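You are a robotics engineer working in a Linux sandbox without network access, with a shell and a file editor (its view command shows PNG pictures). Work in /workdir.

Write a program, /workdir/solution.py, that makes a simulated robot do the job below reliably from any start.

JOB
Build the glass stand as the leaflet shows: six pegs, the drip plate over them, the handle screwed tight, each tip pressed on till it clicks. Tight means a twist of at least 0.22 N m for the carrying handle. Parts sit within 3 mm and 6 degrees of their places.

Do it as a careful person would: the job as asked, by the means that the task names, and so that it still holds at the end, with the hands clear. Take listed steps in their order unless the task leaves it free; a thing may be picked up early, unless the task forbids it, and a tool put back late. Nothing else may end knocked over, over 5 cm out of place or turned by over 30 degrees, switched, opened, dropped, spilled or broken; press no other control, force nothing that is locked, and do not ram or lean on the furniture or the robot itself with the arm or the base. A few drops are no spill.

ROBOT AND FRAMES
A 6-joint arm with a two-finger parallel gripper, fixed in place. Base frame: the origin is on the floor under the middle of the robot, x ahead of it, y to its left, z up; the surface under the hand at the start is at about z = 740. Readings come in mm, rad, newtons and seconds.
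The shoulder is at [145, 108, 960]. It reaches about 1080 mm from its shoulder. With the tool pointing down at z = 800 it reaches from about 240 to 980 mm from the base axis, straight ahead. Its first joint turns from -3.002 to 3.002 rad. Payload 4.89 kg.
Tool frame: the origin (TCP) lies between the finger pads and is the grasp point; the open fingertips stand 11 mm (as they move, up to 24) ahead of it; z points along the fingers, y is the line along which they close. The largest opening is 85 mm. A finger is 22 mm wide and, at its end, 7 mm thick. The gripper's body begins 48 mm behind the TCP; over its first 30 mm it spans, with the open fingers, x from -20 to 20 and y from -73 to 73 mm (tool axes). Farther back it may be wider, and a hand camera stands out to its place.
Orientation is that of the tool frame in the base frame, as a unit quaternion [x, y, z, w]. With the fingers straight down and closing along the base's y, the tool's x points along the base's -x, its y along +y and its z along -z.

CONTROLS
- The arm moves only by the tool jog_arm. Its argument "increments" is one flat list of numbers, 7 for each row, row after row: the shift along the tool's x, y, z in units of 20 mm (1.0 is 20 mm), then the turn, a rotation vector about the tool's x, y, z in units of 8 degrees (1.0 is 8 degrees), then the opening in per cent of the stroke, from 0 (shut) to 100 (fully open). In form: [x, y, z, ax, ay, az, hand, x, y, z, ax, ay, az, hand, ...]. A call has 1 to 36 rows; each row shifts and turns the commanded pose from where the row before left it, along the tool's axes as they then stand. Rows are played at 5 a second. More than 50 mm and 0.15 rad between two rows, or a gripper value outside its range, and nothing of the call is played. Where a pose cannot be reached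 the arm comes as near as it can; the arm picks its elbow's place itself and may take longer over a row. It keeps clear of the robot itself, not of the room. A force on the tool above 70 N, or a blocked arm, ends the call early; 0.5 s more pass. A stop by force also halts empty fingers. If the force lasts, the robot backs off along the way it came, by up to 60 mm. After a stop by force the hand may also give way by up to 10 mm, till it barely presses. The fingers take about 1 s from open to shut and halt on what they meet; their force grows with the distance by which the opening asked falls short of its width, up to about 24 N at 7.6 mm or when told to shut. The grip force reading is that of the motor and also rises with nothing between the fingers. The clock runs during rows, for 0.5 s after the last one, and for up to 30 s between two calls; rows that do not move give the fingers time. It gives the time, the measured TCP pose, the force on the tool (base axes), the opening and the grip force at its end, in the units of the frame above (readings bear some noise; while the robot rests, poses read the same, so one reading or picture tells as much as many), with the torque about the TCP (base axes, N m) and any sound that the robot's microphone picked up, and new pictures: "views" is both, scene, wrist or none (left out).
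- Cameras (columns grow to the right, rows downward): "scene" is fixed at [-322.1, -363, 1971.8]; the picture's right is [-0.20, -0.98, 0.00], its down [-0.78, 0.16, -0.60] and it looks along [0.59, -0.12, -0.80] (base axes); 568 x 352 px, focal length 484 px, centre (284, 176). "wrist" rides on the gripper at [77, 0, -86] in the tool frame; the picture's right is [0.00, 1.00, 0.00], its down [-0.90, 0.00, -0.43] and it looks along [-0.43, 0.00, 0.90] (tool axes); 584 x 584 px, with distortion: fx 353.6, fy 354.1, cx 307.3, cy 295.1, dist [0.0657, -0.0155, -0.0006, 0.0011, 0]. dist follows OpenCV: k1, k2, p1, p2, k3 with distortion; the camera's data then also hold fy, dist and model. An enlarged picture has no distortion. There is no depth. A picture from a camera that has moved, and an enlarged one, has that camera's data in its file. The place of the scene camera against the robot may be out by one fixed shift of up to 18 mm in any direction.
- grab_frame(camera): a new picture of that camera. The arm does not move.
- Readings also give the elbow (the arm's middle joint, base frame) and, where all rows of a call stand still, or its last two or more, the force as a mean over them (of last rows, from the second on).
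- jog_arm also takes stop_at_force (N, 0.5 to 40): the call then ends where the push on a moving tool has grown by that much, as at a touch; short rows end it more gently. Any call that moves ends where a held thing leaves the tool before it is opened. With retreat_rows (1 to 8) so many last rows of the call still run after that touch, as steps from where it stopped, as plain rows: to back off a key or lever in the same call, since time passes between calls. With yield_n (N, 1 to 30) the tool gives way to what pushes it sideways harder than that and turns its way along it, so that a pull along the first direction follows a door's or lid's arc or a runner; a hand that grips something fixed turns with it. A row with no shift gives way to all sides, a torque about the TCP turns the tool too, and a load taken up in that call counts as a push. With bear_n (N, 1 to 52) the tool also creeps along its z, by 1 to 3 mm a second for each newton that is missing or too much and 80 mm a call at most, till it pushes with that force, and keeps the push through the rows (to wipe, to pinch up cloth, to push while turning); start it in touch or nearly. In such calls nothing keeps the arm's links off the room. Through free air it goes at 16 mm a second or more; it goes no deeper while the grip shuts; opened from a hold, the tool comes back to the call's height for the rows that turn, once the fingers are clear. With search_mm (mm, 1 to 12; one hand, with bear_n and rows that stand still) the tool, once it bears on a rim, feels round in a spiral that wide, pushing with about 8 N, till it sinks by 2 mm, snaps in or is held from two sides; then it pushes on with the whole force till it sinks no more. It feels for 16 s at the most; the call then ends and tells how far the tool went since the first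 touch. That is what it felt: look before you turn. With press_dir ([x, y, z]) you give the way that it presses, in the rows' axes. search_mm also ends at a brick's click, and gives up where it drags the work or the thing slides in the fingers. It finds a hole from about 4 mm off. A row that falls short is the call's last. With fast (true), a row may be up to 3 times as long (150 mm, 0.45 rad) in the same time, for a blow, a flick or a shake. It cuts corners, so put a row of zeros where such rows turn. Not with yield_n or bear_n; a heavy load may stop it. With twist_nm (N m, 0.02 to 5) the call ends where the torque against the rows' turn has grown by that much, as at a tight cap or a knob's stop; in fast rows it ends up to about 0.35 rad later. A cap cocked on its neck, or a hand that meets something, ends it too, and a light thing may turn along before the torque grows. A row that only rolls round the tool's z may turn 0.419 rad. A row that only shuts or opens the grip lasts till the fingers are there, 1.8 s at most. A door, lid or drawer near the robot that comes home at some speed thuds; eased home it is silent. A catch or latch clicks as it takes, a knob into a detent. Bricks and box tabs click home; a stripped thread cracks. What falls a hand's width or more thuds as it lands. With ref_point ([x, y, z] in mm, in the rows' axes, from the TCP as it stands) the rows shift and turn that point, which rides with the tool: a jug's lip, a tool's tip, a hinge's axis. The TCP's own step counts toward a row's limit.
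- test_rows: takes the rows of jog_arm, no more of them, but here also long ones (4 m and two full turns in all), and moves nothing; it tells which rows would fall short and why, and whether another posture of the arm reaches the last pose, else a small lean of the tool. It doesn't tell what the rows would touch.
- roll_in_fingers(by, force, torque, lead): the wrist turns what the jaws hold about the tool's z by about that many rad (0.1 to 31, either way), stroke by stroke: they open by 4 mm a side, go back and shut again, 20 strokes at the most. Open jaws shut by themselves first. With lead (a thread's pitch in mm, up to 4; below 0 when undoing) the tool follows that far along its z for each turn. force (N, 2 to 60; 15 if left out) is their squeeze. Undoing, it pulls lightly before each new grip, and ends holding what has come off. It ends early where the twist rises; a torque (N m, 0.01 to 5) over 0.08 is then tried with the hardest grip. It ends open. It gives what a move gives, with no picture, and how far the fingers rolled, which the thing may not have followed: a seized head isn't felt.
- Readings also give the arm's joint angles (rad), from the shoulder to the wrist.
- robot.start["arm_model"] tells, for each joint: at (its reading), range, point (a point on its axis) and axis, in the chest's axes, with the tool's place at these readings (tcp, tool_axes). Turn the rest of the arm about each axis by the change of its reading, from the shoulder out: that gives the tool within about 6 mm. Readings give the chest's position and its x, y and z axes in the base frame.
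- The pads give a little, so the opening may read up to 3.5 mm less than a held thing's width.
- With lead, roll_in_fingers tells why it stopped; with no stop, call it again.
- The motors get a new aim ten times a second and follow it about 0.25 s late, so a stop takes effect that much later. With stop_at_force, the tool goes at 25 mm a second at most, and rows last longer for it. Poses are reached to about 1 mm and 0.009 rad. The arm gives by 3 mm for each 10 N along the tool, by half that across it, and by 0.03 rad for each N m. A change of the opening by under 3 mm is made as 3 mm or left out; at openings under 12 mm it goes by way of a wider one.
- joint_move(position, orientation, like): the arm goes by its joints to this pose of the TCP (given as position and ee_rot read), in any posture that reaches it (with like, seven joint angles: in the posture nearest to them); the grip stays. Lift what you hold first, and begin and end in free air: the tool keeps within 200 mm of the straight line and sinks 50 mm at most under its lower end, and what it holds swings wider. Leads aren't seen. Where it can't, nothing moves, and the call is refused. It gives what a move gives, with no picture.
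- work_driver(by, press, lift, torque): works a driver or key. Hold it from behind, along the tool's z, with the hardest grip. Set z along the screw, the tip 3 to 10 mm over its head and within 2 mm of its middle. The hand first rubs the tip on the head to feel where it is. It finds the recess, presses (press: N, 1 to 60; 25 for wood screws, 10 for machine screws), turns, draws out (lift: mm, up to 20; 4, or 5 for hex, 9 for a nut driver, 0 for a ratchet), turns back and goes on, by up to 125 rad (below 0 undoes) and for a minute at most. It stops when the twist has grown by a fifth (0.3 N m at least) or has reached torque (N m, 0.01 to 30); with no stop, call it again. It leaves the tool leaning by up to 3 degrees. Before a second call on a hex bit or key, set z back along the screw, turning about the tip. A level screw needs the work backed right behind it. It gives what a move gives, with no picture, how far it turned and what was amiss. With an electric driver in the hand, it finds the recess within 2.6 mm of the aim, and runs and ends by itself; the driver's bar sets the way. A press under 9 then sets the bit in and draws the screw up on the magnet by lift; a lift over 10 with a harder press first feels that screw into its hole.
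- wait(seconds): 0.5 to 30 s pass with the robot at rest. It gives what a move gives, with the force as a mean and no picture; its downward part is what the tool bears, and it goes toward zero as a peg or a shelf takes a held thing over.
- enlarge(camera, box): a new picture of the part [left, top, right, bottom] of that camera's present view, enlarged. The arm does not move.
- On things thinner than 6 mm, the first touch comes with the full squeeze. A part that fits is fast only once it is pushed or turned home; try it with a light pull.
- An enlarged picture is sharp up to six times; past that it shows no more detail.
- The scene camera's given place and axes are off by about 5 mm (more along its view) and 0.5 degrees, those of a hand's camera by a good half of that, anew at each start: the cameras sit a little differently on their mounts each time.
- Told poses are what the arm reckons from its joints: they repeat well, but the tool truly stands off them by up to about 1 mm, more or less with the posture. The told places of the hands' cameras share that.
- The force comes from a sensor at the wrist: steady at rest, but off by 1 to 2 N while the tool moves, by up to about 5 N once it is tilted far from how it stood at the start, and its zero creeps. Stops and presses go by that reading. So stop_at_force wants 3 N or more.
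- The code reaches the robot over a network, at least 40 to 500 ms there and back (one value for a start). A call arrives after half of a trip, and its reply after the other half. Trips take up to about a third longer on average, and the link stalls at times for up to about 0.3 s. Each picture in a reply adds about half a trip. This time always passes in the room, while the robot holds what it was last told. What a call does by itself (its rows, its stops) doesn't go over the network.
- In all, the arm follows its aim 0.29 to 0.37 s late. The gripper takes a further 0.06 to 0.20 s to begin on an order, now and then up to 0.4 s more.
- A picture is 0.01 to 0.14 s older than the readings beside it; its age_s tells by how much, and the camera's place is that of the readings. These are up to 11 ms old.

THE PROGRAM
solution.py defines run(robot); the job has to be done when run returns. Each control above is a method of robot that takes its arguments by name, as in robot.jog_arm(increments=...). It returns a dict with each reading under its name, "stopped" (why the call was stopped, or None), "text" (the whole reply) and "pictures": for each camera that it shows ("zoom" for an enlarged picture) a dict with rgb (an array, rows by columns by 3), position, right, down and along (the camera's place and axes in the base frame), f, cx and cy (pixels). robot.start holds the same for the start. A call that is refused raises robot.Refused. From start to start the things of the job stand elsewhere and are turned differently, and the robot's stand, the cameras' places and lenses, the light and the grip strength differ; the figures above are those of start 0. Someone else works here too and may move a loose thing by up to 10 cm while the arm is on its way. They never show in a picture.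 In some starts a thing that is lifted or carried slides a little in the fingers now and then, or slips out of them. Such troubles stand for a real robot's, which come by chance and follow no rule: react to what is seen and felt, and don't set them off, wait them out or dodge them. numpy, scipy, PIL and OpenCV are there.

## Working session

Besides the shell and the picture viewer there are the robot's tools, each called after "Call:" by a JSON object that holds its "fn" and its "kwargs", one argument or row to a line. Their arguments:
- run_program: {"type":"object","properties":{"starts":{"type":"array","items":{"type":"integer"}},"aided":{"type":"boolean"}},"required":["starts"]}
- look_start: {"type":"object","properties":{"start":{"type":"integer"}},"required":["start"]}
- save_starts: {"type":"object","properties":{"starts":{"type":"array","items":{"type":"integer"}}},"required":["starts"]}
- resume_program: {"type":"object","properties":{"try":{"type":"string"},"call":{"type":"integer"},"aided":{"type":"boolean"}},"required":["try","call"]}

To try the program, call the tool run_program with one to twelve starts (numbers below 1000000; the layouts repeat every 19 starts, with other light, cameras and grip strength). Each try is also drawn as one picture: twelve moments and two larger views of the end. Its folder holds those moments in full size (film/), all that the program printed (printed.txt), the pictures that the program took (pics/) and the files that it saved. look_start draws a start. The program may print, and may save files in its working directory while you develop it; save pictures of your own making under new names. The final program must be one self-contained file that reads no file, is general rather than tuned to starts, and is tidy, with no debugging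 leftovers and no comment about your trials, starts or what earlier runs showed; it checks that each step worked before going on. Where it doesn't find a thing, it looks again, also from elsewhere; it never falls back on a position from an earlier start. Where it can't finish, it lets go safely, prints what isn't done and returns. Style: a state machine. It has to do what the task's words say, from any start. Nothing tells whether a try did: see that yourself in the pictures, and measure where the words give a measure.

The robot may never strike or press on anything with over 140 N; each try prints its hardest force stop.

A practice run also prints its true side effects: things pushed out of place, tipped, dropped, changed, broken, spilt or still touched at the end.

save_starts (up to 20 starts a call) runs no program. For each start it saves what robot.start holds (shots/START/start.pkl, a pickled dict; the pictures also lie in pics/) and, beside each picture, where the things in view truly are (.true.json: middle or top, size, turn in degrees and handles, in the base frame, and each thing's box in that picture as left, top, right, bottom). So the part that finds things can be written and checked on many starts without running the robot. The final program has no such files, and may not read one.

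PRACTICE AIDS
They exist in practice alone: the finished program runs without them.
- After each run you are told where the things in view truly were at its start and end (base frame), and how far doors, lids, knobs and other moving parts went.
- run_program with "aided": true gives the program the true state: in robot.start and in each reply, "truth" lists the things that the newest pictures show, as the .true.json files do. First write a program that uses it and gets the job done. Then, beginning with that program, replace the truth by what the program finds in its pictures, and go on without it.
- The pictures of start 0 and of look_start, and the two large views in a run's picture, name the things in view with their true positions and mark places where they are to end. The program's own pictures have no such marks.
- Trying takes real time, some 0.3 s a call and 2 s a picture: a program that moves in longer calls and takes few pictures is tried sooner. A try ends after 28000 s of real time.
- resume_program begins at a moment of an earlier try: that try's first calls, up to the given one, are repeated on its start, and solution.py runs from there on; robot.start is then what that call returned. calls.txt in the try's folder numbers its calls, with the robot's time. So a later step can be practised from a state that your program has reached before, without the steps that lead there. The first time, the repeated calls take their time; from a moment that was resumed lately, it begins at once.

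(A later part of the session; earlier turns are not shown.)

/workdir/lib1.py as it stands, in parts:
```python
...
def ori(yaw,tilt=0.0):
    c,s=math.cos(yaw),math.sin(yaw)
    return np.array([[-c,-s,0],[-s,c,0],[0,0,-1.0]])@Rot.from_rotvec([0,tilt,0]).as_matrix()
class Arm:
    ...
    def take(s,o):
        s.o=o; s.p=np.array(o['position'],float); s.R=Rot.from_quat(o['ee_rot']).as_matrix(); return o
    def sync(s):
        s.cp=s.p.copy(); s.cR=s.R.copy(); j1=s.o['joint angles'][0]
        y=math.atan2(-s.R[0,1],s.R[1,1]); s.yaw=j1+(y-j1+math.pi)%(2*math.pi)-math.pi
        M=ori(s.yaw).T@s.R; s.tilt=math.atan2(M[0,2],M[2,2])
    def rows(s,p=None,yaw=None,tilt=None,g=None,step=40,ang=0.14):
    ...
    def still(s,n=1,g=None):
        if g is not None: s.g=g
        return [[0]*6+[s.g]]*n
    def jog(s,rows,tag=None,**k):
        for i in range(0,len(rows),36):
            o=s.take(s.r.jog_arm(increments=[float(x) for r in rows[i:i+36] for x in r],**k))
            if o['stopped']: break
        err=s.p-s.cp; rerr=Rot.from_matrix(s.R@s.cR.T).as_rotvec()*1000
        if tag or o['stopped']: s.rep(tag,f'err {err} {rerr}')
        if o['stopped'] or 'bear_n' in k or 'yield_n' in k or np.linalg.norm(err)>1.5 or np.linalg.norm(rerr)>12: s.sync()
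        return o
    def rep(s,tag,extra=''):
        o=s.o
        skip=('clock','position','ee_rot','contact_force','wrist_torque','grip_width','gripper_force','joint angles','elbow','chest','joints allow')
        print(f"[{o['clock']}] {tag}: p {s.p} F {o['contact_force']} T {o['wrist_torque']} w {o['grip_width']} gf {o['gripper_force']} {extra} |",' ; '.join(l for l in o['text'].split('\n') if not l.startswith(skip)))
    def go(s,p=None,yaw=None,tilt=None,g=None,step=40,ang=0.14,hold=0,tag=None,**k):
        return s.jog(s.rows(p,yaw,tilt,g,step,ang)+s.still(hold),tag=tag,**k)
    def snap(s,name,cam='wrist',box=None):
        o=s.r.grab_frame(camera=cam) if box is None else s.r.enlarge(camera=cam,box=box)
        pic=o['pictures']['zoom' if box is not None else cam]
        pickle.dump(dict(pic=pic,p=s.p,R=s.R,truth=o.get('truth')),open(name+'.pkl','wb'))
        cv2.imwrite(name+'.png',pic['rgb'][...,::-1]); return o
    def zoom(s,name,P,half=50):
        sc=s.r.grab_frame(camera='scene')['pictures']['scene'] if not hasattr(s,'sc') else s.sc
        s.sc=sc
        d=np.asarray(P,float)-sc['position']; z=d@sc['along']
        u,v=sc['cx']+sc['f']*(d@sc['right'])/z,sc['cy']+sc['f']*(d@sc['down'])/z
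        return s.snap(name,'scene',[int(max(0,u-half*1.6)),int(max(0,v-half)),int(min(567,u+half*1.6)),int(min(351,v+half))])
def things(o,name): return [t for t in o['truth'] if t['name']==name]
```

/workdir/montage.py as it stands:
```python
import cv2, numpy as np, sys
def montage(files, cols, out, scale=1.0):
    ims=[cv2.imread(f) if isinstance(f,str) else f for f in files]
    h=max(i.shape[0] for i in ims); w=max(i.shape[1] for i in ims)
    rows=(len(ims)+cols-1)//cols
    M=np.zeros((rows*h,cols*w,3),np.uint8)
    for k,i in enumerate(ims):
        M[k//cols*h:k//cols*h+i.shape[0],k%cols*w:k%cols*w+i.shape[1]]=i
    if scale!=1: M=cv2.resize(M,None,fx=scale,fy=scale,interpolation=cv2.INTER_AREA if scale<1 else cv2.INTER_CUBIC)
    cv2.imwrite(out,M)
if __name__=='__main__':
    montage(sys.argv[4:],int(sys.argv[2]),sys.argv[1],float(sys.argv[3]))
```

View /workdir/m2.png

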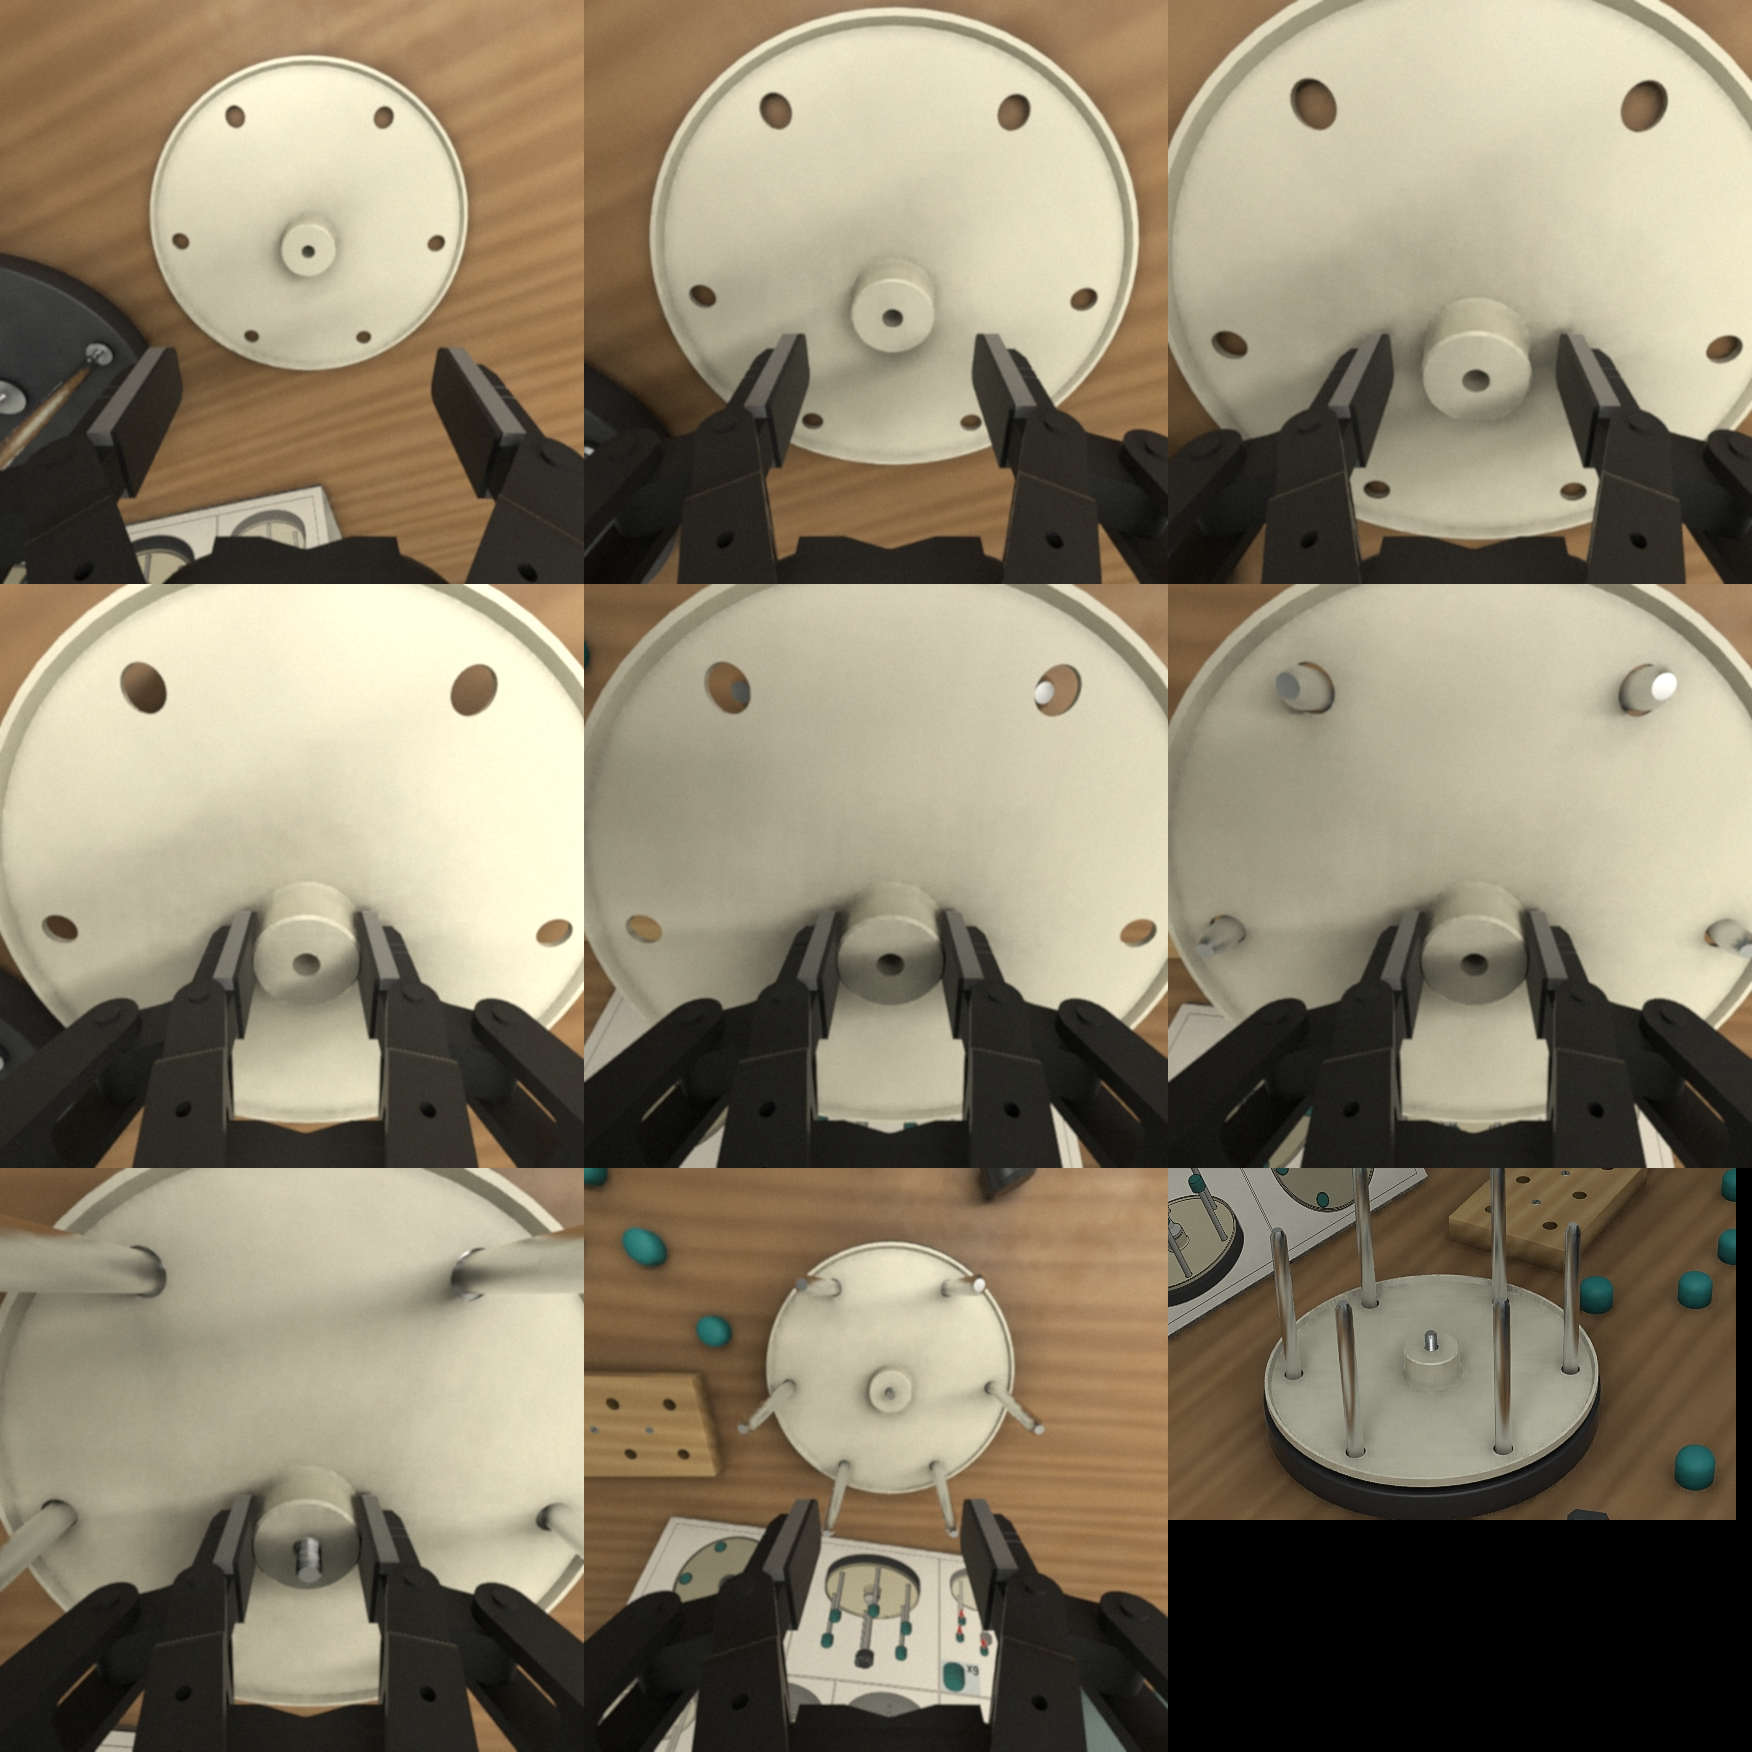

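```bash
cd /workdir; cat lib1.py > solution.py; cat >> solution.py <<'E'
def run(robot):
    a=Arm(robot)
    Y=math.radians(-45)
    B=np.array([564.3,-465.3,0.])
    Z=lambda z:np.array([0,0,z])
    fa=math.radians(154); f=np.array([math.cos(fa),math.sin(fa),0]); G=np.array([457,-274,753.])-10*f
    yaw=fa-math.pi; t0=math.radians(30)
    R=ori(yaw,t0); T=G-R[:,2]*11
    a.go(G*[1,1,0]+Z(1000),yaw,0,g=60); a.go(G*[1,1,0]+Z(900)); a.snap('h900')
    a.go(T-R[:,2]*90,yaw,t0,tag='pre'); a.snap('hpre')
    a.go(T,step=10,tag='at',stop_at_force=8); a.snap('hat'); a.zoom('hatz',G,50)
    a.jog(a.still(2,g=0),tag='grip')
    a.go(T+Z(60),step=10,hold=3,tag='lifted'); a.snap('hheld')
    S=np.array([730,-250,0.])
    a.go(T*[1,1,0]+Z(950)); ys=math.atan2(S[1],S[0])
    tp=t0-math.radians(90-6); Rp=ori(ys,tp)
    a.go(S+Z(950)-Rp[:,2]*11,ys,tp,hold=3,tag='turned'); a.snap('hturned'); print(a.o['joint angles'])
    a.go(S+Z(740+85+15)-Rp[:,2]*11,step=20,tag='low'); o=a.snap('hlow'); print(things(o,'carrying handle')); a.zoom('hlowz',S+Z(850),90)
    a.go(S+Z(740+85-10)-Rp[:,2]*11,step=2,stop_at_force=4,tag='touch'); o=a.snap('htouch'); print(things(o,'carrying handle'))
    a.jog(a.still(2,g=25)+a.still(3,g=60),tag='open'); o=a.snap('hopen'); print(things(o,'carrying handle'))
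    a.go(a.cp-Rp[:,0]*0+np.array([-math.cos(ys),-math.sin(ys),0])*60+Z(10),step=15)
    a.go(S+Z(1000)+np.array([-math.cos(ys),-math.sin(ys),0])*60,ys,0); o=a.snap('hstand'); t=things(o,'carrying handle')[0]; print(t)
    S=np.array(t['centre'])*[1,1,0]
    a.go(S+Z(950),Y,g=70); a.snap('hstand2')
    a.go(S+Z(885),step=10,tag='atknob'); a.snap('hknob')
    a.jog(a.still(2,g=0),tag='grip'); 
    a.go(S+Z(950),step=15,hold=3,tag='lifted'); o=a.snap('hheld2'); print(things(o,'carrying handle'))
    a.jog(a.rows(S+Z(1050))+a.rows(B+Z(1050))+a.rows(B+Z(955),step=20),tag='over'); o=a.snap('hover'); print(things(o,'carrying handle'))
    a.go(B+Z(930),step=2,stop_at_force=4,tag='touch'); o=a.snap('htouch2'); print(things(o,'carrying handle')); a.zoom('htouch2z',B+Z(820),40)
E
```

```text
(no output)
```

Call:
{"fn": "resume_program", "kwargs": {
  "try": "runs/006_start2",
  "call": 91,
  "aided": true
}}

```text
start 2: the program ran to its end; ended at 273 s after 37 calls; force stops 0; side effects: gr handle is still touched; picture: runs/007_start2/film.png
truly, at the start (base frame, mm): chrome peg middle [434.0, -624.0, 813.0], turned -135.0 degrees; chrome peg middle [398.0, -660.0, 813.0], turned -135.0 degrees; chrome peg middle [363.0, -695.0, 813.0], turned -135.0 degrees; chrome peg middle [469.0, -660.0, 813.0], turned -135.0 degrees; chrome peg middle [434.0, -695.0, 813.0], turned -135.0 degrees; chrome peg middle [398.0, -730.0, 813.0], turned -135.0 degrees; drip plate middle [748.0, -276.0, 752.0], turned 139.0 degrees; carrying handle middle [457.0, -274.0, 752.0], turned -133.0 degrees; peg tip middle [425.0, -350.0, 750.0], turned -82.0 degrees; peg tip middle [296.0, -515.0, 750.0], turned -138.0 degrees; peg tip middle [302.0, -575.0, 750.0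], turned 94.0 degrees; peg tip middle [353.0, -530.0, 750.0], turned 85.0 degrees; peg tip middle [424.0, -546.0, 750.0], turned -119.0 degrees; peg tip middle [265.0, -658.0, 750.0], turned -173.0 degrees
truly, at the end (base frame, mm): chrome peg middle [501.0, -529.0, 813.0], turned -121.0 degrees; chrome peg middle [587.0, -552.0, 813.0], turned -121.0 degrees; chrome peg middle [651.0, -489.0, 813.0], turned -123.0 degrees; chrome peg middle [628.0, -401.0, 813.0], turned -122.0 degrees; chrome peg middle [541.0, -378.0, 813.0], turned -135.0 degrees; chrome peg middle [477.0, -442.0, 813.0], turned -119.0 degrees; drip plate middle [564.0, -466.0, 778.0], turned 165.0 degrees; carrying handle middle [564.0, -465.0, 870.0], turned 176.0 degrees; peg tip middle [425.0, -350.0, 750.0], turned -82.0 degrees; peg tip middle [296.0, -515.0, 750.0], turned -138.0 degrees; peg tip middle [302.0, -575.0, 750.0], turned 94.0 degrees; peg tip middle [353.0, -530.0, 750.0], turned 85.0 degrees; peg tip middle [424.0, -546.0, 750.0], turned -119.0 degrees; peg tip middle [265.0, -658.0, 750.0], turned -173.0 degrees; glass stand base middle [564.0, -465.0, 771.0], turned -135.0 degrees; leaflet middle [726.0, -707.0, 873.0], turned -145.0 degrees
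7. ] F [0.3, -0.9, -1.5] T [0.09, -0.03, 0.1] w 13.7 gf 39.8 err [0.62 0.02 0.53] [1.95 2.17 3.92] | 
[{'name': 'carrying handle', 'centre': [734.0, -251.0, 829.0], 'size': [36.0, 36.0, 151.0], 'yaw': 176.0, 'tilt': 0, 'foot_top_z': [754.0, 905.0]}]
[251.8] touch: p [ 721.4 -247.2  833. ] F [0.2, -1.0, 0.8] T [0.09, -0.01, 0.11] w 13.7 gf 39.9 err [-0.18 -0.08 11.53] [1.95 2.17 3.92] | stopped in row 10: the force on the tool changed by as much as was asked; the commanded pose now lies on the row's line, as far along as the tool got
[{'name': 'carrying handle', 'centre': [733.0, -251.0, 816.0], 'size': [36.0, 36.0, 151.0], 'yaw': 176.0, 'tilt': 0, 'foot_top_z': [740.0, 891.0]}]
[254.2] open: p [ 721.3 -247.2  832.9] F [-0.3, -0.9, 0.2] T [0.11, 0.02, 0.11] w 51.7 gf 0.2 err [-0.1  0.  -0.1] [0. 0. 0.] | mean force: [-0.18, -0.96, 0.07]
[{'name': 'carrying handle', 'centre': [733.0, -251.0, 815.0], 'size': [36.0, 36.0, 151.0], 'yaw': 176.0, 'tilt': 0, 'foot_top_z': [740.0, 891.0]}]
{'name': 'carrying handle', 'centre': [733.0, -251.0, 815.0], 'size': [36.0, 36.0, 151.0], 'yaw': 176.0, 'tilt': 0, 'foot_top_z': [740.0, 891.0]}
[262.3] atknob: p [ 733.  -250.9  885.3] F [-0.2, 0.0, 0.1] T [0.02, -0.02, 0.01] w 59.6 gf 0.0 err [0.  0.1 0.3] [-5.54  2.3  -3.11] | 
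[264.1] grip: p [ 732.9 -251.   885.4] F [-0.2, 0.7, 0.7] T [-0.13, 0.02, 0.01] w 35.3 gf 40.0 err [-0.1  0.   0.4] [ 0.    0.   -3.11] | mean force: [-0.18, 0.4, 0.43]
[266.4] lifted: p [ 732.5 -250.9  949.8] F [-0.9, -0.2, -1.0] T [0.01, -0.12, -0.02] w 35.3 gf 40.1 err [-0.5  0.1 -0.2] [ 1.85 -0.77 -3.11] | mean force: [-1.06, 0.12, -0.86]
[{'name': 'carrying handle', 'centre': [733.0, -251.0, 880.0], 'size': [36.0, 36.0, 151.0], 'yaw': 176.0, 'tilt': 0, 'foot_top_z': [804.0, 956.0]}]
[270.3] over: p [ 563.7 -465.1  955. ] F [-0.6, 0.2, -0.5] T [-0.03, -0.08, 0.01] w 35.3 gf 39.7 err [-0.6  0.2  0. ] [-3.38 -2.93 -3.11] | 
[{'name': 'carrying handle', 'centre': [564.0, -465.0, 885.0], 'size': [36.0, 36.0, 151.0], 'yaw': 176.0, 'tilt': 0, 'foot_top_z': [810.0, 961.0]}]
[273.1] touch: p [ 564.2 -464.9  940.3] F [1.3, -0.3, 0.7] T [-0.13, -0.14, -0.01] w 35.3 gf 40.1 err [-0.1  0.4 10.3] [-3.38 -2.93 -3.11] | stopped in row 10: the force on the tool changed by as much as was asked; the commanded pose now lies on the row's line, as far along as the tool got
[{'name': 'carrying handle', 'centre': [564.0, -465.0, 870.0], 'size': [36.0, 36.0, 151.0], 'yaw': 176.0, 'tilt': 0, 'foot_top_z': [795.0, 946.0]}]
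```

```bash
cd /workdir/runs/007_start2; head -8 printed.txt | cut -c1-250; tail -3 calls.txt; python3 ../../montage.py ../../m2.png 4 0.8 h900.png hpre.png hat.png hheld.png hturned.png hlow.png hstand.png hstand2.png hknob.png hheld2.png htouch2.png htouch2z.png hatz.png hlowz.png
```

```text
[232.2] pre: p [ 510.8 -300.5  840.1] F [-0.8, 1.2, 1.0] T [-0.19, -0.15, 0.08] w 51.2 gf 0.1 err [-0.58  0.02 -0.37] [-1.35  4.    1.29] | 
[236.7] at: p [ 470.3 -281.9  763.4] F [0.2, 0.2, 2.4] T [-0.08, -0.18, 0.01] w 51.7 gf 0.2 err [-0.63 -1.11  0.87] [ 1.48  1.36 -1.71] | 
[239.2] grip: p [ 470.8 -281.8  766.6] F [0.0, 1.9, 12.7] T [-0.15, -0.15, 0.06] w 13.7 gf 39.5 err [0.5 0.1 3.2] [-2.32 -1.45  0.39] | mean force: [-0.02, 1.17, 9.84]
[241.7] lifted: p [ 470.  -279.9  817.7] F [-0.8, 0.7, -0.2] T [-0.14, -0.13, 0.02] w 13.7 gf 39.5 err [-0.93  0.89 -4.83] [0.3  2.08 2.  ] | mean force: [-0.85, 0.88, -0.28]
[246.9] turned: p [ 721.7 -247.   956.9] F [-0.2, -0.8, -1.3] T [0.1, -0.03, 0.1] w 13.7 gf 39.6 err [0.12 0.12 0.43] [1.95 2.17 3.92] | mean force: [0.06, -0.65, -0.52]
[-0.635, 0.487, 0.0, 2.018, 3.421, 1.323, -0.185]
[248.9] low: p [ 722.2 -247.1  847. ] F [0.3, -0.9, -1.5] T [0.09, -0.03, 0.1] w 13.7 gf 39.8 err [0.62 0.02 0.53] [1.95 2.17 3.92] | 
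[{'name': 'carrying handle', 'centre': [734.0, -251.0, 829.0], 'size': [36.0, 36.0, 151.0], 'yaw': 176.0, 'tilt': 0, 'foot_top_z': [754.0, 905.0]}]
126 273.1 s jog_arm
127 273.1 s grab_frame
128 273.3 s enlarge
```

View /workdir/m2.png

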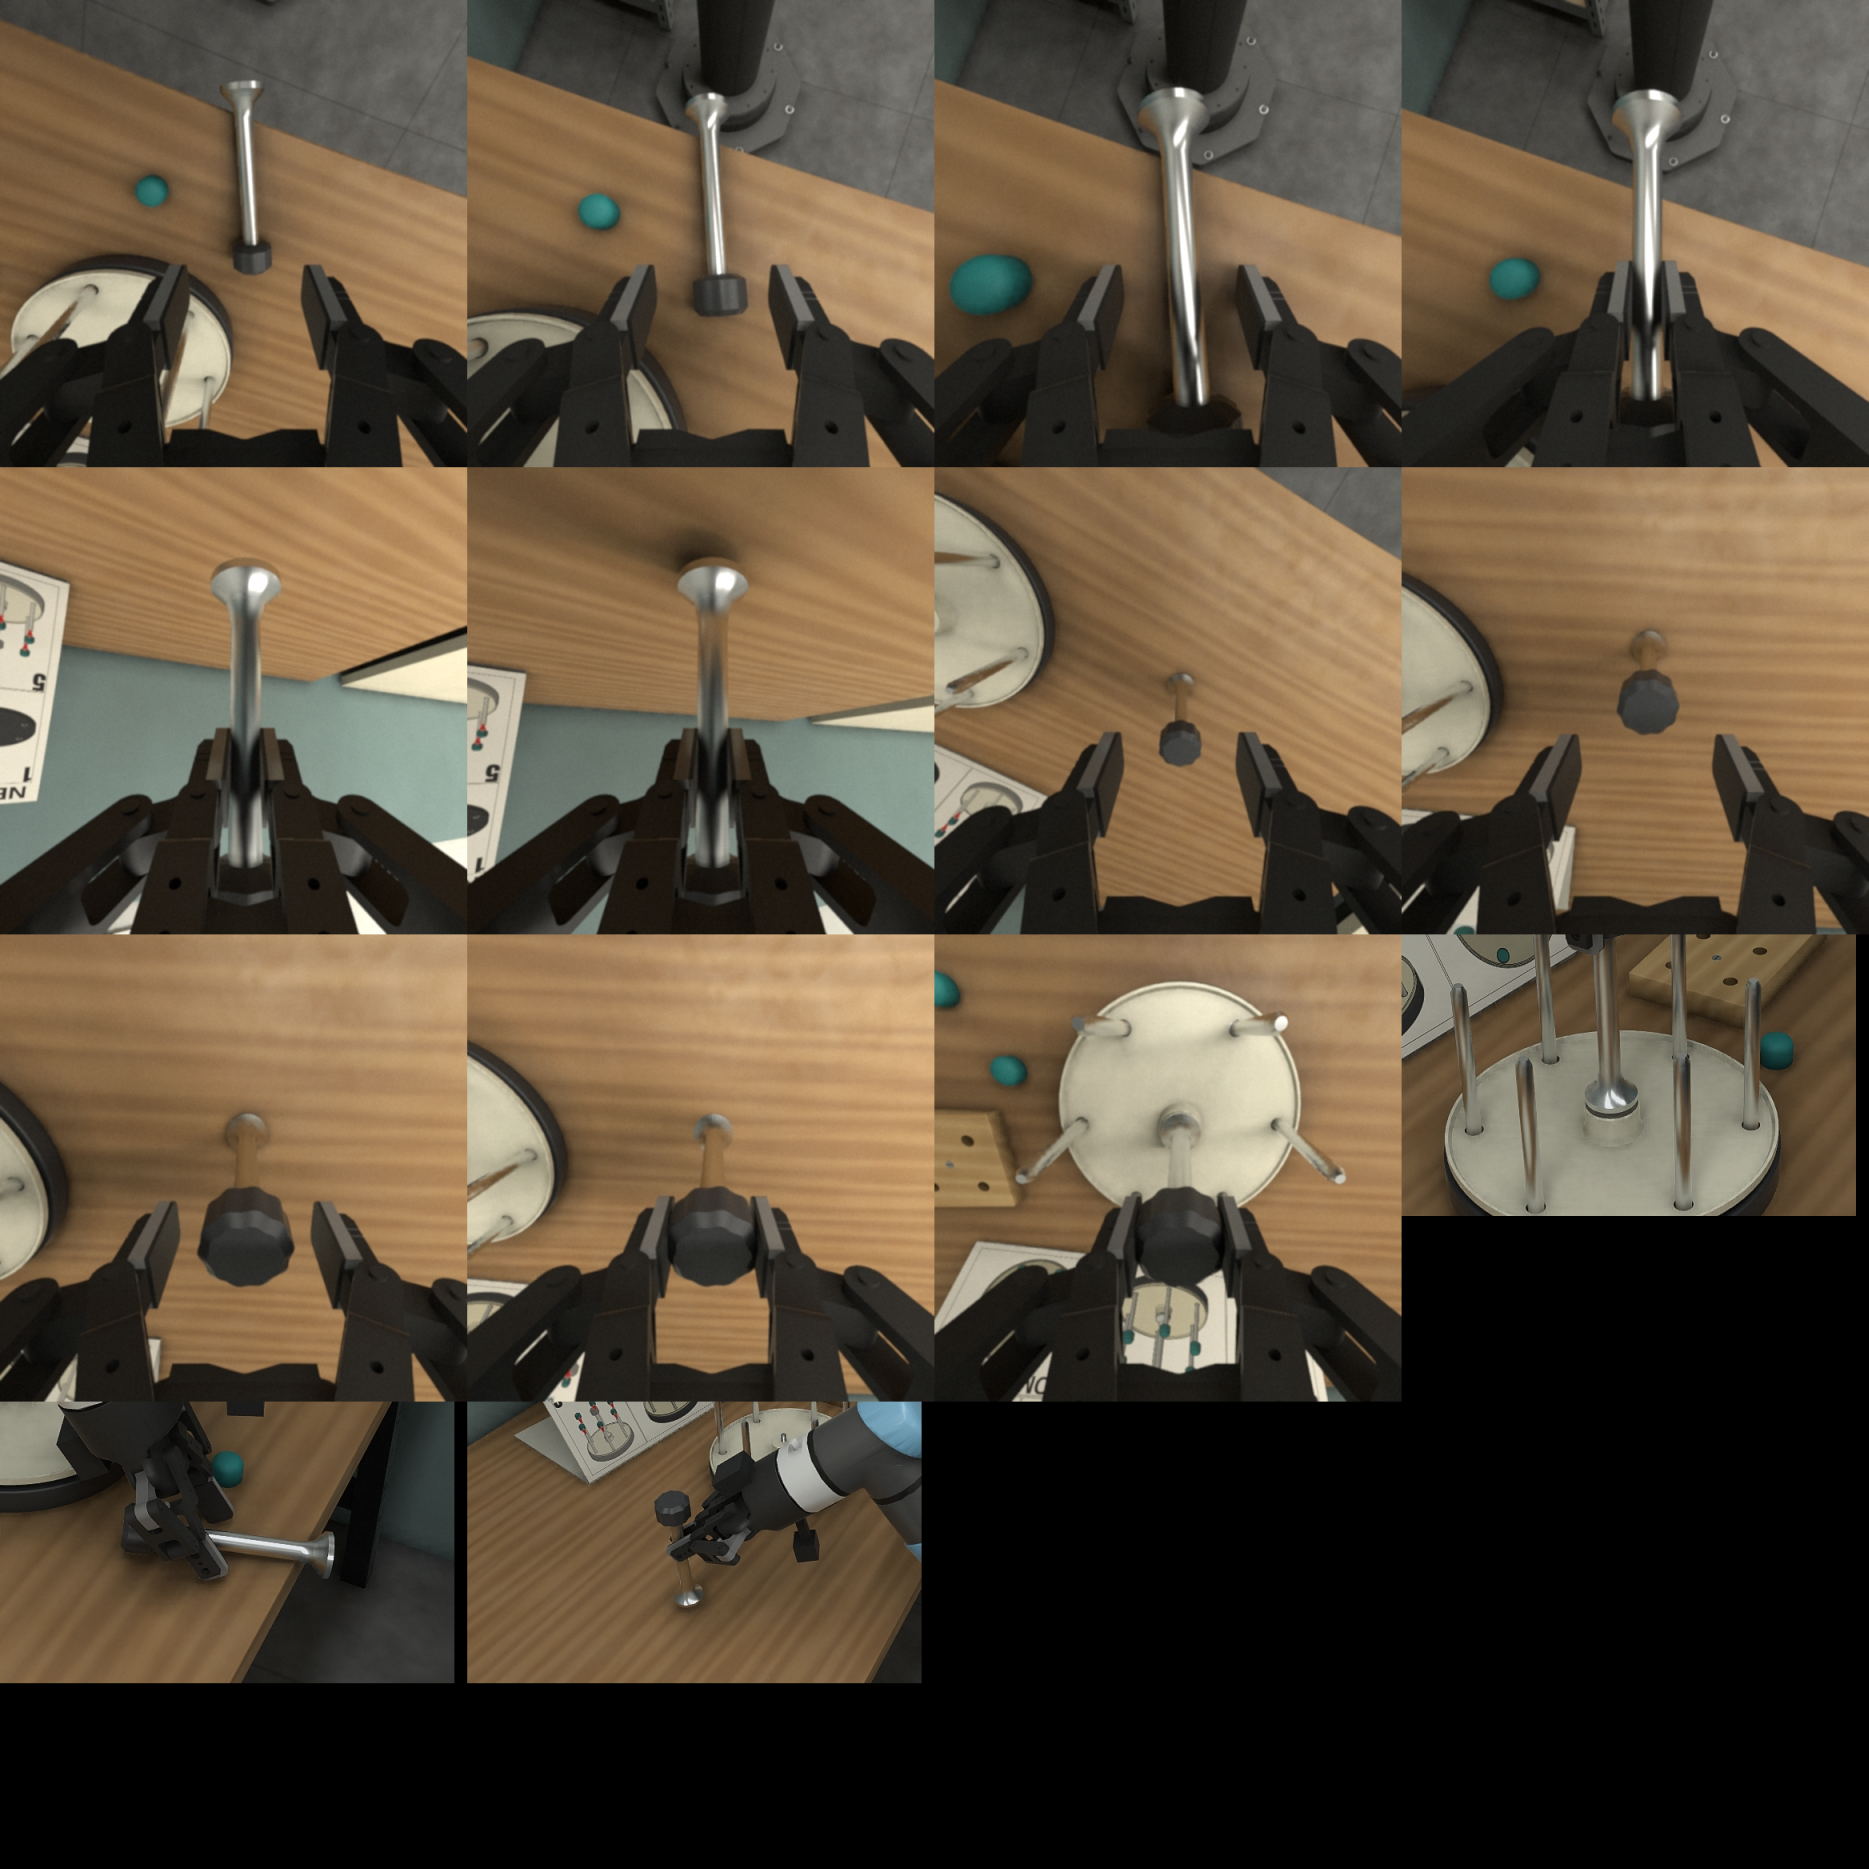

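```bash
cd /workdir; cat lib1.py > solution.py; cat >> solution.py <<'E'
def run(robot):
    a=Arm(robot)
    Y=math.radians(-45)
    B=np.array([564.3,-465.3,0.])
    Z=lambda z:np.array([0,0,z])
    def hh():
        o=a.snap('s'); print('   ',things(o,'carrying handle'))
    def turn(ang,step,**k):
        n=int(round(abs(ang)/step)); o=a.jog([[0,0,0,0,0,math.copysign(step,ang)/math.radians(8),a.g]]*n,tag='turn',**k); a.sync(); print(a.o['joint angles'][-1]); return o
    for i in range(8):
        j6=a.o['joint angles'][-1]
        o=turn(2.7-j6,0.2,bear_n=4,twist_nm=0.15); hh()
        if o['stopped']: break
        a.jog(a.still(1,g=60),tag='open')
        turn(-5.2,0.4)
        a.jog(a.still(1,g=0),tag='shut')
    for tq in (0.3,):
        o=turn(0.6,0.02,twist_nm=tq); hh()
        a.take(robot.wait(seconds=1)); a.rep('wait')
    a.jog(a.still(1,g=60),tag='open'); hh()
    a.zoom('z',B+Z(820),40)
E
```

```text
(no output)
```

Call:
{"fn": "resume_program", "kwargs": {
  "try": "runs/007_start2",
  "call": 128,
  "aided": true
}}

```text
start 2: the program ran to its end; ended at 341 s after 34 calls; force stops 0; side effects: none; picture: runs/008_start2/film.png
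truly, at the start (base frame, mm): chrome peg middle [434.0, -624.0, 813.0], turned -135.0 degrees; chrome peg middle [398.0, -660.0, 813.0], turned -135.0 degrees; chrome peg middle [363.0, -695.0, 813.0], turned -135.0 degrees; chrome peg middle [469.0, -660.0, 813.0], turned -135.0 degrees; chrome peg middle [434.0, -695.0, 813.0], turned -135.0 degrees; chrome peg middle [398.0, -730.0, 813.0], turned -135.0 degrees; drip plate middle [748.0, -276.0, 752.0], turned 139.0 degrees; carrying handle middle [457.0, -274.0, 752.0], turned -133.0 degrees; peg tip middle [425.0, -350.0, 750.0], turned -82.0 degrees; peg tip middle [296.0, -515.0, 750.0], turned -138.0 degrees; peg tip middle [302.0, -575.0, 750.0], turned 94.0 degrees; peg tip middle [353.0, -530.0, 750.0], turned 85.0 degrees; peg tip middle [424.0, -546.0, 750.0], turned -119.0 degrees; peg tip middle [265.0, -658.0, 750.0], turned -173.0 degrees
truly, at the end (base frame, mm): chrome peg middle [501.0, -529.0, 813.0], turned -121.0 degrees; chrome peg middle [587.0, -552.0, 813.0], turned -121.0 degrees; chrome peg middle [651.0, -489.0, 813.0], turned -123.0 degrees; chrome peg middle [628.0, -402.0, 813.0], turned -122.0 degrees; chrome peg middle [541.0, -378.0, 813.0], turned -135.0 degrees; chrome peg middle [477.0, -442.0, 813.0], turned -119.0 degrees; drip plate middle [564.0, -466.0, 778.0], turned 165.0 degrees; carrying handle middle [564.0, -465.0, 865.0], turned 165.0 degrees; peg tip middle [425.0, -350.0, 750.0], turned -82.0 degrees; peg tip middle [296.0, -515.0, 750.0], turned -138.0 degrees; peg tip middle [302.0, -575.0, 750.0], turned 94.0 degrees; peg tip middle [353.0, -530.0, 750.0], turned 85.0 degrees; peg tip middle [424.0, -546.0, 750.0], turned -119.0 degrees; peg tip middle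 [265.0, -658.0, 750.0], turned -173.0 degrees; glass stand base middle [564.0, -465.0, 771.0], turned -135.0 degrees; leaflet middle [726.0, -707.0, 873.0], turned -145.0 degrees
] open: p [ 563.7 -465.1  932.5] F [-0.4, 0.6, -0.1] T [-0.09, -0.06, 0.0] w 51.7 gf 0.1 err [-0.2  0.  -1.5] [-0.    0.   -1.95] | mean force: [0.38, 0.49, 0.56]
[319.7] turn: p [ 563.7 -464.8  932.6] F [-0.6, -0.3, 0.2] T [0.05, -0.09, 0.01] w 51.7 gf 0.1 err [0.  0.3 0.1] [    0.13    -4.03 -1080.62] | 
-2.555
[321.2] shut: p [ 564.2 -464.8  932.9] F [2.7, -0.2, 0.7] T [0.01, 0.01, -0.01] w 35.3 gf 40.0 err [0.5 0.  0.3] [ 0.06 -2.83 -2.83] | mean force: [1.28, -0.36, 0.4]
[327.1] turn: p [ 564.  -465.1  932.1] F [-0.4, 1.4, 4.3] T [0.05, -0.06, 0.03] w 35.3 gf 39.8 err [ 0.3 -0.3 -0.5] [   1.39    2.58 1082.57] | 
2.646
    [{'name': 'carrying handle', 'centre': [564.0, -465.0, 866.0], 'size': [36.0, 36.0, 151.0], 'yaw': -96.0, 'tilt': 0, 'foot_top_z': [790.0, 941.0]}]
[329.0] open: p [ 564.  -465.1  932.1] F [-0.9, 0.2, 0.2] T [-0.03, -0.11, 0.0] w 50.8 gf 0.0 err [0. 0. 0.] [0. 0. 0.] | mean force: [-0.56, 0.06, 0.17]
[332.3] turn: p [ 564.  -464.6  930.3] F [-0.1, 0.5, 0.7] T [-0.07, 0.0, 0.01] w 50.8 gf 0.2 err [ 0.   0.5 -1.8] [   -1.85    -4.63 -1079.75] | 
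-2.557
[333.8] shut: p [ 564.4 -464.5  930.5] F [3.7, -1.0, 0.8] T [-0.05, 0.02, 0.04] w 35.3 gf 40.3 err [0.4 0.1 0.2] [0. 0. 0.] | mean force: [2.16, -0.21, 0.67]
[336.4] turn: p [ 564.6 -465.1  930.2] F [-0.9, 0.8, 0.1] T [-0.12, -0.03, -0.35] w 34.9 gf 39.3 err [ 0.6 -0.5 -0.1] [    1.42    -1.07 -1646.04] | stopped in row 10: the torque grew by the amount asked; the commanded pose is now the measured one
-0.909
    [{'name': 'carrying handle', 'centre': [564.0, -465.0, 865.0], 'size': [36.0, 36.0, 151.0], 'yaw': 166.0, 'tilt': 0, 'foot_top_z': [790.0, 941.0]}]
[337.7] turn: p [ 564.6 -465.1  930.2] F [-0.7, -0.1, -0.2] T [0.0, -0.1, -0.35] w 34.9 gf 39.5 err [0. 0. 0.] [  0.    -0.03 -14.  ] | stopped in row 3: the torque grew by the amount asked; the commanded pose is now the measured one
-0.897
    [{'name': 'carrying handle', 'centre': [564.0, -465.0, 865.0], 'size': [36.0, 36.0, 151.0], 'yaw': 165.0, 'tilt': 0, 'foot_top_z': [790.0, 941.0]}]
[339.4] wait: p [ 564.6 -465.1  930.2] F [-0.4, -0.1, -0.2] T [0.0, -0.08, -0.26] w 34.9 gf 39.8  | mean force: [-0.47, 0.08, -0.23]
[340.8] open: p [ 564.6 -465.1  930.2] F [-0.6, 0.0, -0.3] T [-0.01, -0.08, 0.01] w 51.7 gf 0.0 err [0. 0. 0.] [ 0.    0.03 15.99] | mean force: [-0.52, 0.06, -0.22]
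    [{'name': 'carrying handle', 'centre': [564.0, -465.0, 865.0], 'size': [36.0, 36.0, 151.0], 'yaw': 165.0, 'tilt': 0, 'foot_top_z': [790.0, 941.0]}]
```

```bash
cd /workdir/runs/008_start2; cat printed.txt | cut -c1-250 | head -32; cat calls.txt | tail -34 | tr '\n' ';'
```

```text
[276.8] turn: p [ 564.7 -465.2  939.7] F [3.3, -1.0, 2.3] T [-0.08, -0.01, 0.05] w 35.3 gf 39.8 err [ 0.5 -0.2 -0.5] [    6.16    -0.93 -2796.5 ] | 
2.642
    [{'name': 'carrying handle', 'centre': [564.0, -465.0, 870.0], 'size': [36.0, 36.0, 151.0], 'yaw': 16.0, 'tilt': 0, 'foot_top_z': [794.0, 945.0]}]
[278.7] open: p [ 564.7 -465.2  939.7] F [-0.6, 0.4, 0.5] T [-0.06, -0.09, 0.01] w 50.8 gf 0.1 err [0. 0. 0.] [-0.    0.   -2.39] | mean force: [-0.42, 0.41, 0.64]
[282.0] turn: p [ 563.8 -465.3  938.5] F [-0.7, 0.0, 0.7] T [-0.01, -0.09, 0.0] w 50.8 gf 0.1 err [-0.9 -0.1 -1.2] [    0.21    -5.09 -1084.97] | 
-2.557
[283.6] shut: p [ 564.3 -464.8  938.7] F [2.5, -0.6, 2.4] T [-0.01, -0.09, 0.0] w 34.9 gf 40.3 err [0.5 0.5 0.2] [0. 0. 0.] | mean force: [1.13, -0.3, 1.43]
[289.5] turn: p [ 564.3 -465.2  937.8] F [2.5, -1.1, 5.1] T [0.16, -0.11, 0.03] w 34.9 gf 40.0 err [ 0.5  0.1 -0.7] [  -1.59    0.6  1082.57] | 
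2.642
    [{'name': 'carrying handle', 'centre': [564.0, -465.0, 869.0], 'size': [36.0, 36.0, 151.0], 'yaw': 78.0, 'tilt': 0, 'foot_top_z': [793.0, 944.0]}]
[291.4] open: p [ 564.4 -465.2  937.8] F [-1.2, -0.3, 1.1] T [0.05, -0.17, 0.0] w 51.7 gf 0.1 err [0.1 0.  0. ] [ 0.    0.   -1.95] | mean force: [-0.88, -0.5, 1.29]
[294.7] turn: p [ 563.4 -465.1  936.4] F [-0.5, 0.1, 0.5] T [-0.02, -0.08, 0.01] w 51.7 gf 0.0 err [-0.9  0.1 -1.4] [    0.47     3.96 -1082.56] | 
-2.555
[296.6] shut: p [ 564.5 -464.7  936.6] F [2.1, -0.3, 0.6] T [0.03, -0.16, -0.01] w 34.9 gf 39.7 err [1.1 0.4 0.2] [ 1.51 -4.21 -2.83] | mean force: [1.02, -0.02, 0.62]
[302.6] turn: p [ 564.1 -465.2  935.5] F [3.1, -1.4, 2.6] T [0.11, 0.05, 0.02] w 34.9 gf 39.9 err [ 0.7 -0.1 -0.9] [   0.98   -2.45 1086.91] | 
2.639
    [{'name': 'carrying handle', 'centre': [564.0, -465.0, 868.0], 'size': [36.0, 36.0, 151.0], 'yaw': 141.0, 'tilt': 0, 'foot_top_z': [792.0, 943.0]}]
[304.1] open: p [ 563.6 -464.8  934.3] F [-0.2, 0.3, 0.5] T [-0.03, -0.02, -0.01] w 51.7 gf 0.1 err [-0.5  0.4 -1.2] [-0.    0.   -1.95] | mean force: [0.56, -0.35, 0.86]
[307.4] turn: p [ 563.8 -464.9  934.6] F [-0.6, -0.3, 0.6] T [0.04, -0.08, 0.01] w 51.7 gf 0.0 err [-0.3  0.3 -0.9] [   -0.99     2.44 -1081.25] | 
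-2.56
[308.9] shut: p [ 564.5 -464.8  934.8] F [2.5, -1.1, 2.3] T [0.04, -0.14, -0.01] w 35.3 gf 39.5 err [0.7 0.1 0.2] [ 0.    0.   -5.65] | mean force: [1.07, -0.57, 1.48]
[314.9] turn: p [ 563.9 -465.1  934. ] F [2.8, -0.2, 1.9] T [-0.08, -0.02, 0.05] w 35.3 gf 39.9 err [ 0.1 -0.2 -0.6] [  -0.6     1.98 1076.92] | 
2.644
    [{'name': 'carrying handle', 'centre': [564.0, -465.0, 867.0], 'size': [36.0, 36.0, 151.0], 'yaw': -158.0, 'tilt': 0, 'foot_top_z': [791.0, 942.0]}]
[316.3] open: p [ 563.7 -465.1  932.5] F [-0.4, 0.6, -0.1] T [-0.09, -0.06, 0.0] w 51.7 gf 0.1 err [-0.2  0.  -1.5] [-0.    0.   -1.95] | mean force: [0.38, 0.49, 0.56]
[319.7] turn: p [ 563.7 -464.8  932.6] F [-0.6, -0.3, 0.2] T [0.05, -0.09, 0.01] w 51.7 gf 0.1 err [0.  0.3 0.1] [    0.13    -4.03 -1080.62] | 
-2.555
[321.2] shut: p [ 564.2 -464.8  932.9] F [2.7, -0.2, 0.7] T [0.01, 0.01, -0.01] w 35.3 gf 40.0 err [0.5 0.  0.3] [ 0.06 -2.83 -2.83] | mean force: [1.28, -0.36, 0.4]
[327.1] turn: p [ 564.  -465.1  932.1] F [-0.4, 1.4, 4.3] T [0.05, -0.06, 0.03] w 35.3 gf 39.8 err [ 0.3 -0.3 -0.5] [   1.39    2.58 1082.57] | 
2.646
    [{'name': 'carrying handle', 'centre': [564.0, -465.0, 866.0], 'size': [36.0, 36.0, 151.0], 'yaw': -96.0, 'tilt': 0, 'foot_top_z': [790.0, 941.0]}]
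[329.0] open: p [ 564.  -465.1  932.1] F [-0.9, 0.2, 0.2] T [-0.03, -0.11, 0.0] w 50.8 gf 0.0 err [0. 0. 0.] [0. 0. 0.] | mean force: [-0.56, 0.06, 0.17]
129 276.8 s jog_arm;130 276.9 s grab_frame;131 278.7 s jog_arm;132 282.0 s jog_arm;133 283.6 s jog_arm;134 289.5 s jog_arm;135 289.6 s grab_frame;136 291.4 s jog_arm;137 294.7 s jog_arm;138 296.6 s jog_arm;139 302.6 s jog_arm;140 302.7 s grab_frame;141 304.1 s jog_arm;142 307.4 s jog_arm;143 308.9 s jog_arm;144 314.9 s jog_arm;145 314.9 s grab_frame;146 316.3 s jog_arm;147 319.7 s jog_arm;148 321.2 s jog_arm;149 327.1 s jog_arm;150 327.2 s grab_frame;151 329.0 s jog_arm;152 332.3 s jog_arm;153 333.8 s jog_arm;154 336.4 s jog_arm;155 336.5 s grab_frame;156 337.7 s jog_arm;157 337.8 s grab_frame;158 339.4 s wait;159 340.8 s jog_arm;160 340.8 s grab_frame;161 340.9 s grab_frame;162 341.1 s enlarge;
```

```bash
cd /workdir; cat lib1.py > solution.py; cat >> solution.py <<'E'
def run(robot):
    a=Arm(robot)
    Y=math.radians(-45)
    B=np.array([564.3,-465.3,0.])
    Z=lambda z:np.array([0,0,z])
    holes=[B+90*np.array([math.cos(t),math.sin(t),0]) for t in np.radians(-135+60*np.arange(6))]
    a.go(B+Z(1000)); o=a.snap('s')
    tips=[np.array(t['centre'])*[1,1,0] for t in things(o,'peg tip')]
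    for k,hk,off in [(1,5,(0,0)),(2,0,(1.5,0)),(3,1,(0,2.5))]:
        P=tips[k]
        a.jog(a.rows(P+Z(1000),Y,0,g=55)+a.rows(P+Z(830))); a.snap(f't830_{k}')
        a.go(P+Z(767),step=12,tag='at'); a.snap(f'tat{k}')
        a.jog(a.still(1,g=0),tag='grip')
        H=holes[hk]+[*off,0]
        a.jog(a.rows(P+Z(800),step=12)+a.rows(P+Z(1000))+a.rows(H+Z(1000))+a.rows(H+Z(920),step=20),tag='over'); a.snap(f'tover{k}')
        a.go(H+Z(880),step=2,stop_at_force=4,tag='touch'); o=a.snap(f'ttouch{k}'); print(things(o,'peg tip')[k])
        for i in range(10):
            o=a.go(a.cp-Z(1.5),hold=2,tag='push')
            if 'click' in o['text'] or o['contact_force'][2]>35: break
        o=a.snap(f'tpush{k}'); print(things(o,'peg tip')[k])
        a.go(a.p+Z(3),hold=2,tag='pull');a.go(a.p+Z(2),hold=2,tag='pull')
        a.jog(a.still(1,g=55),tag='open')
        a.go(H+Z(960)); o=a.snap(f'tdone{k}'); print(things(o,'peg tip')[k])
        a.go(H+Z(1000))
    a.zoom('z',B+Z(850),60)
    a.jog(a.rows(B+Z(1000))+a.rows(B+Z(932),step=15)); a.jog(a.still(1,g=0),tag='grip')
    for i in range(14):
        a.jog([[0,0,0,0,0,0.06/math.radians(8),0]]+a.still(2),tag='tighten'); a.sync(); 
    print(things(a.snap('s'),'carrying handle'))
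E
```

```text
(no output)
```

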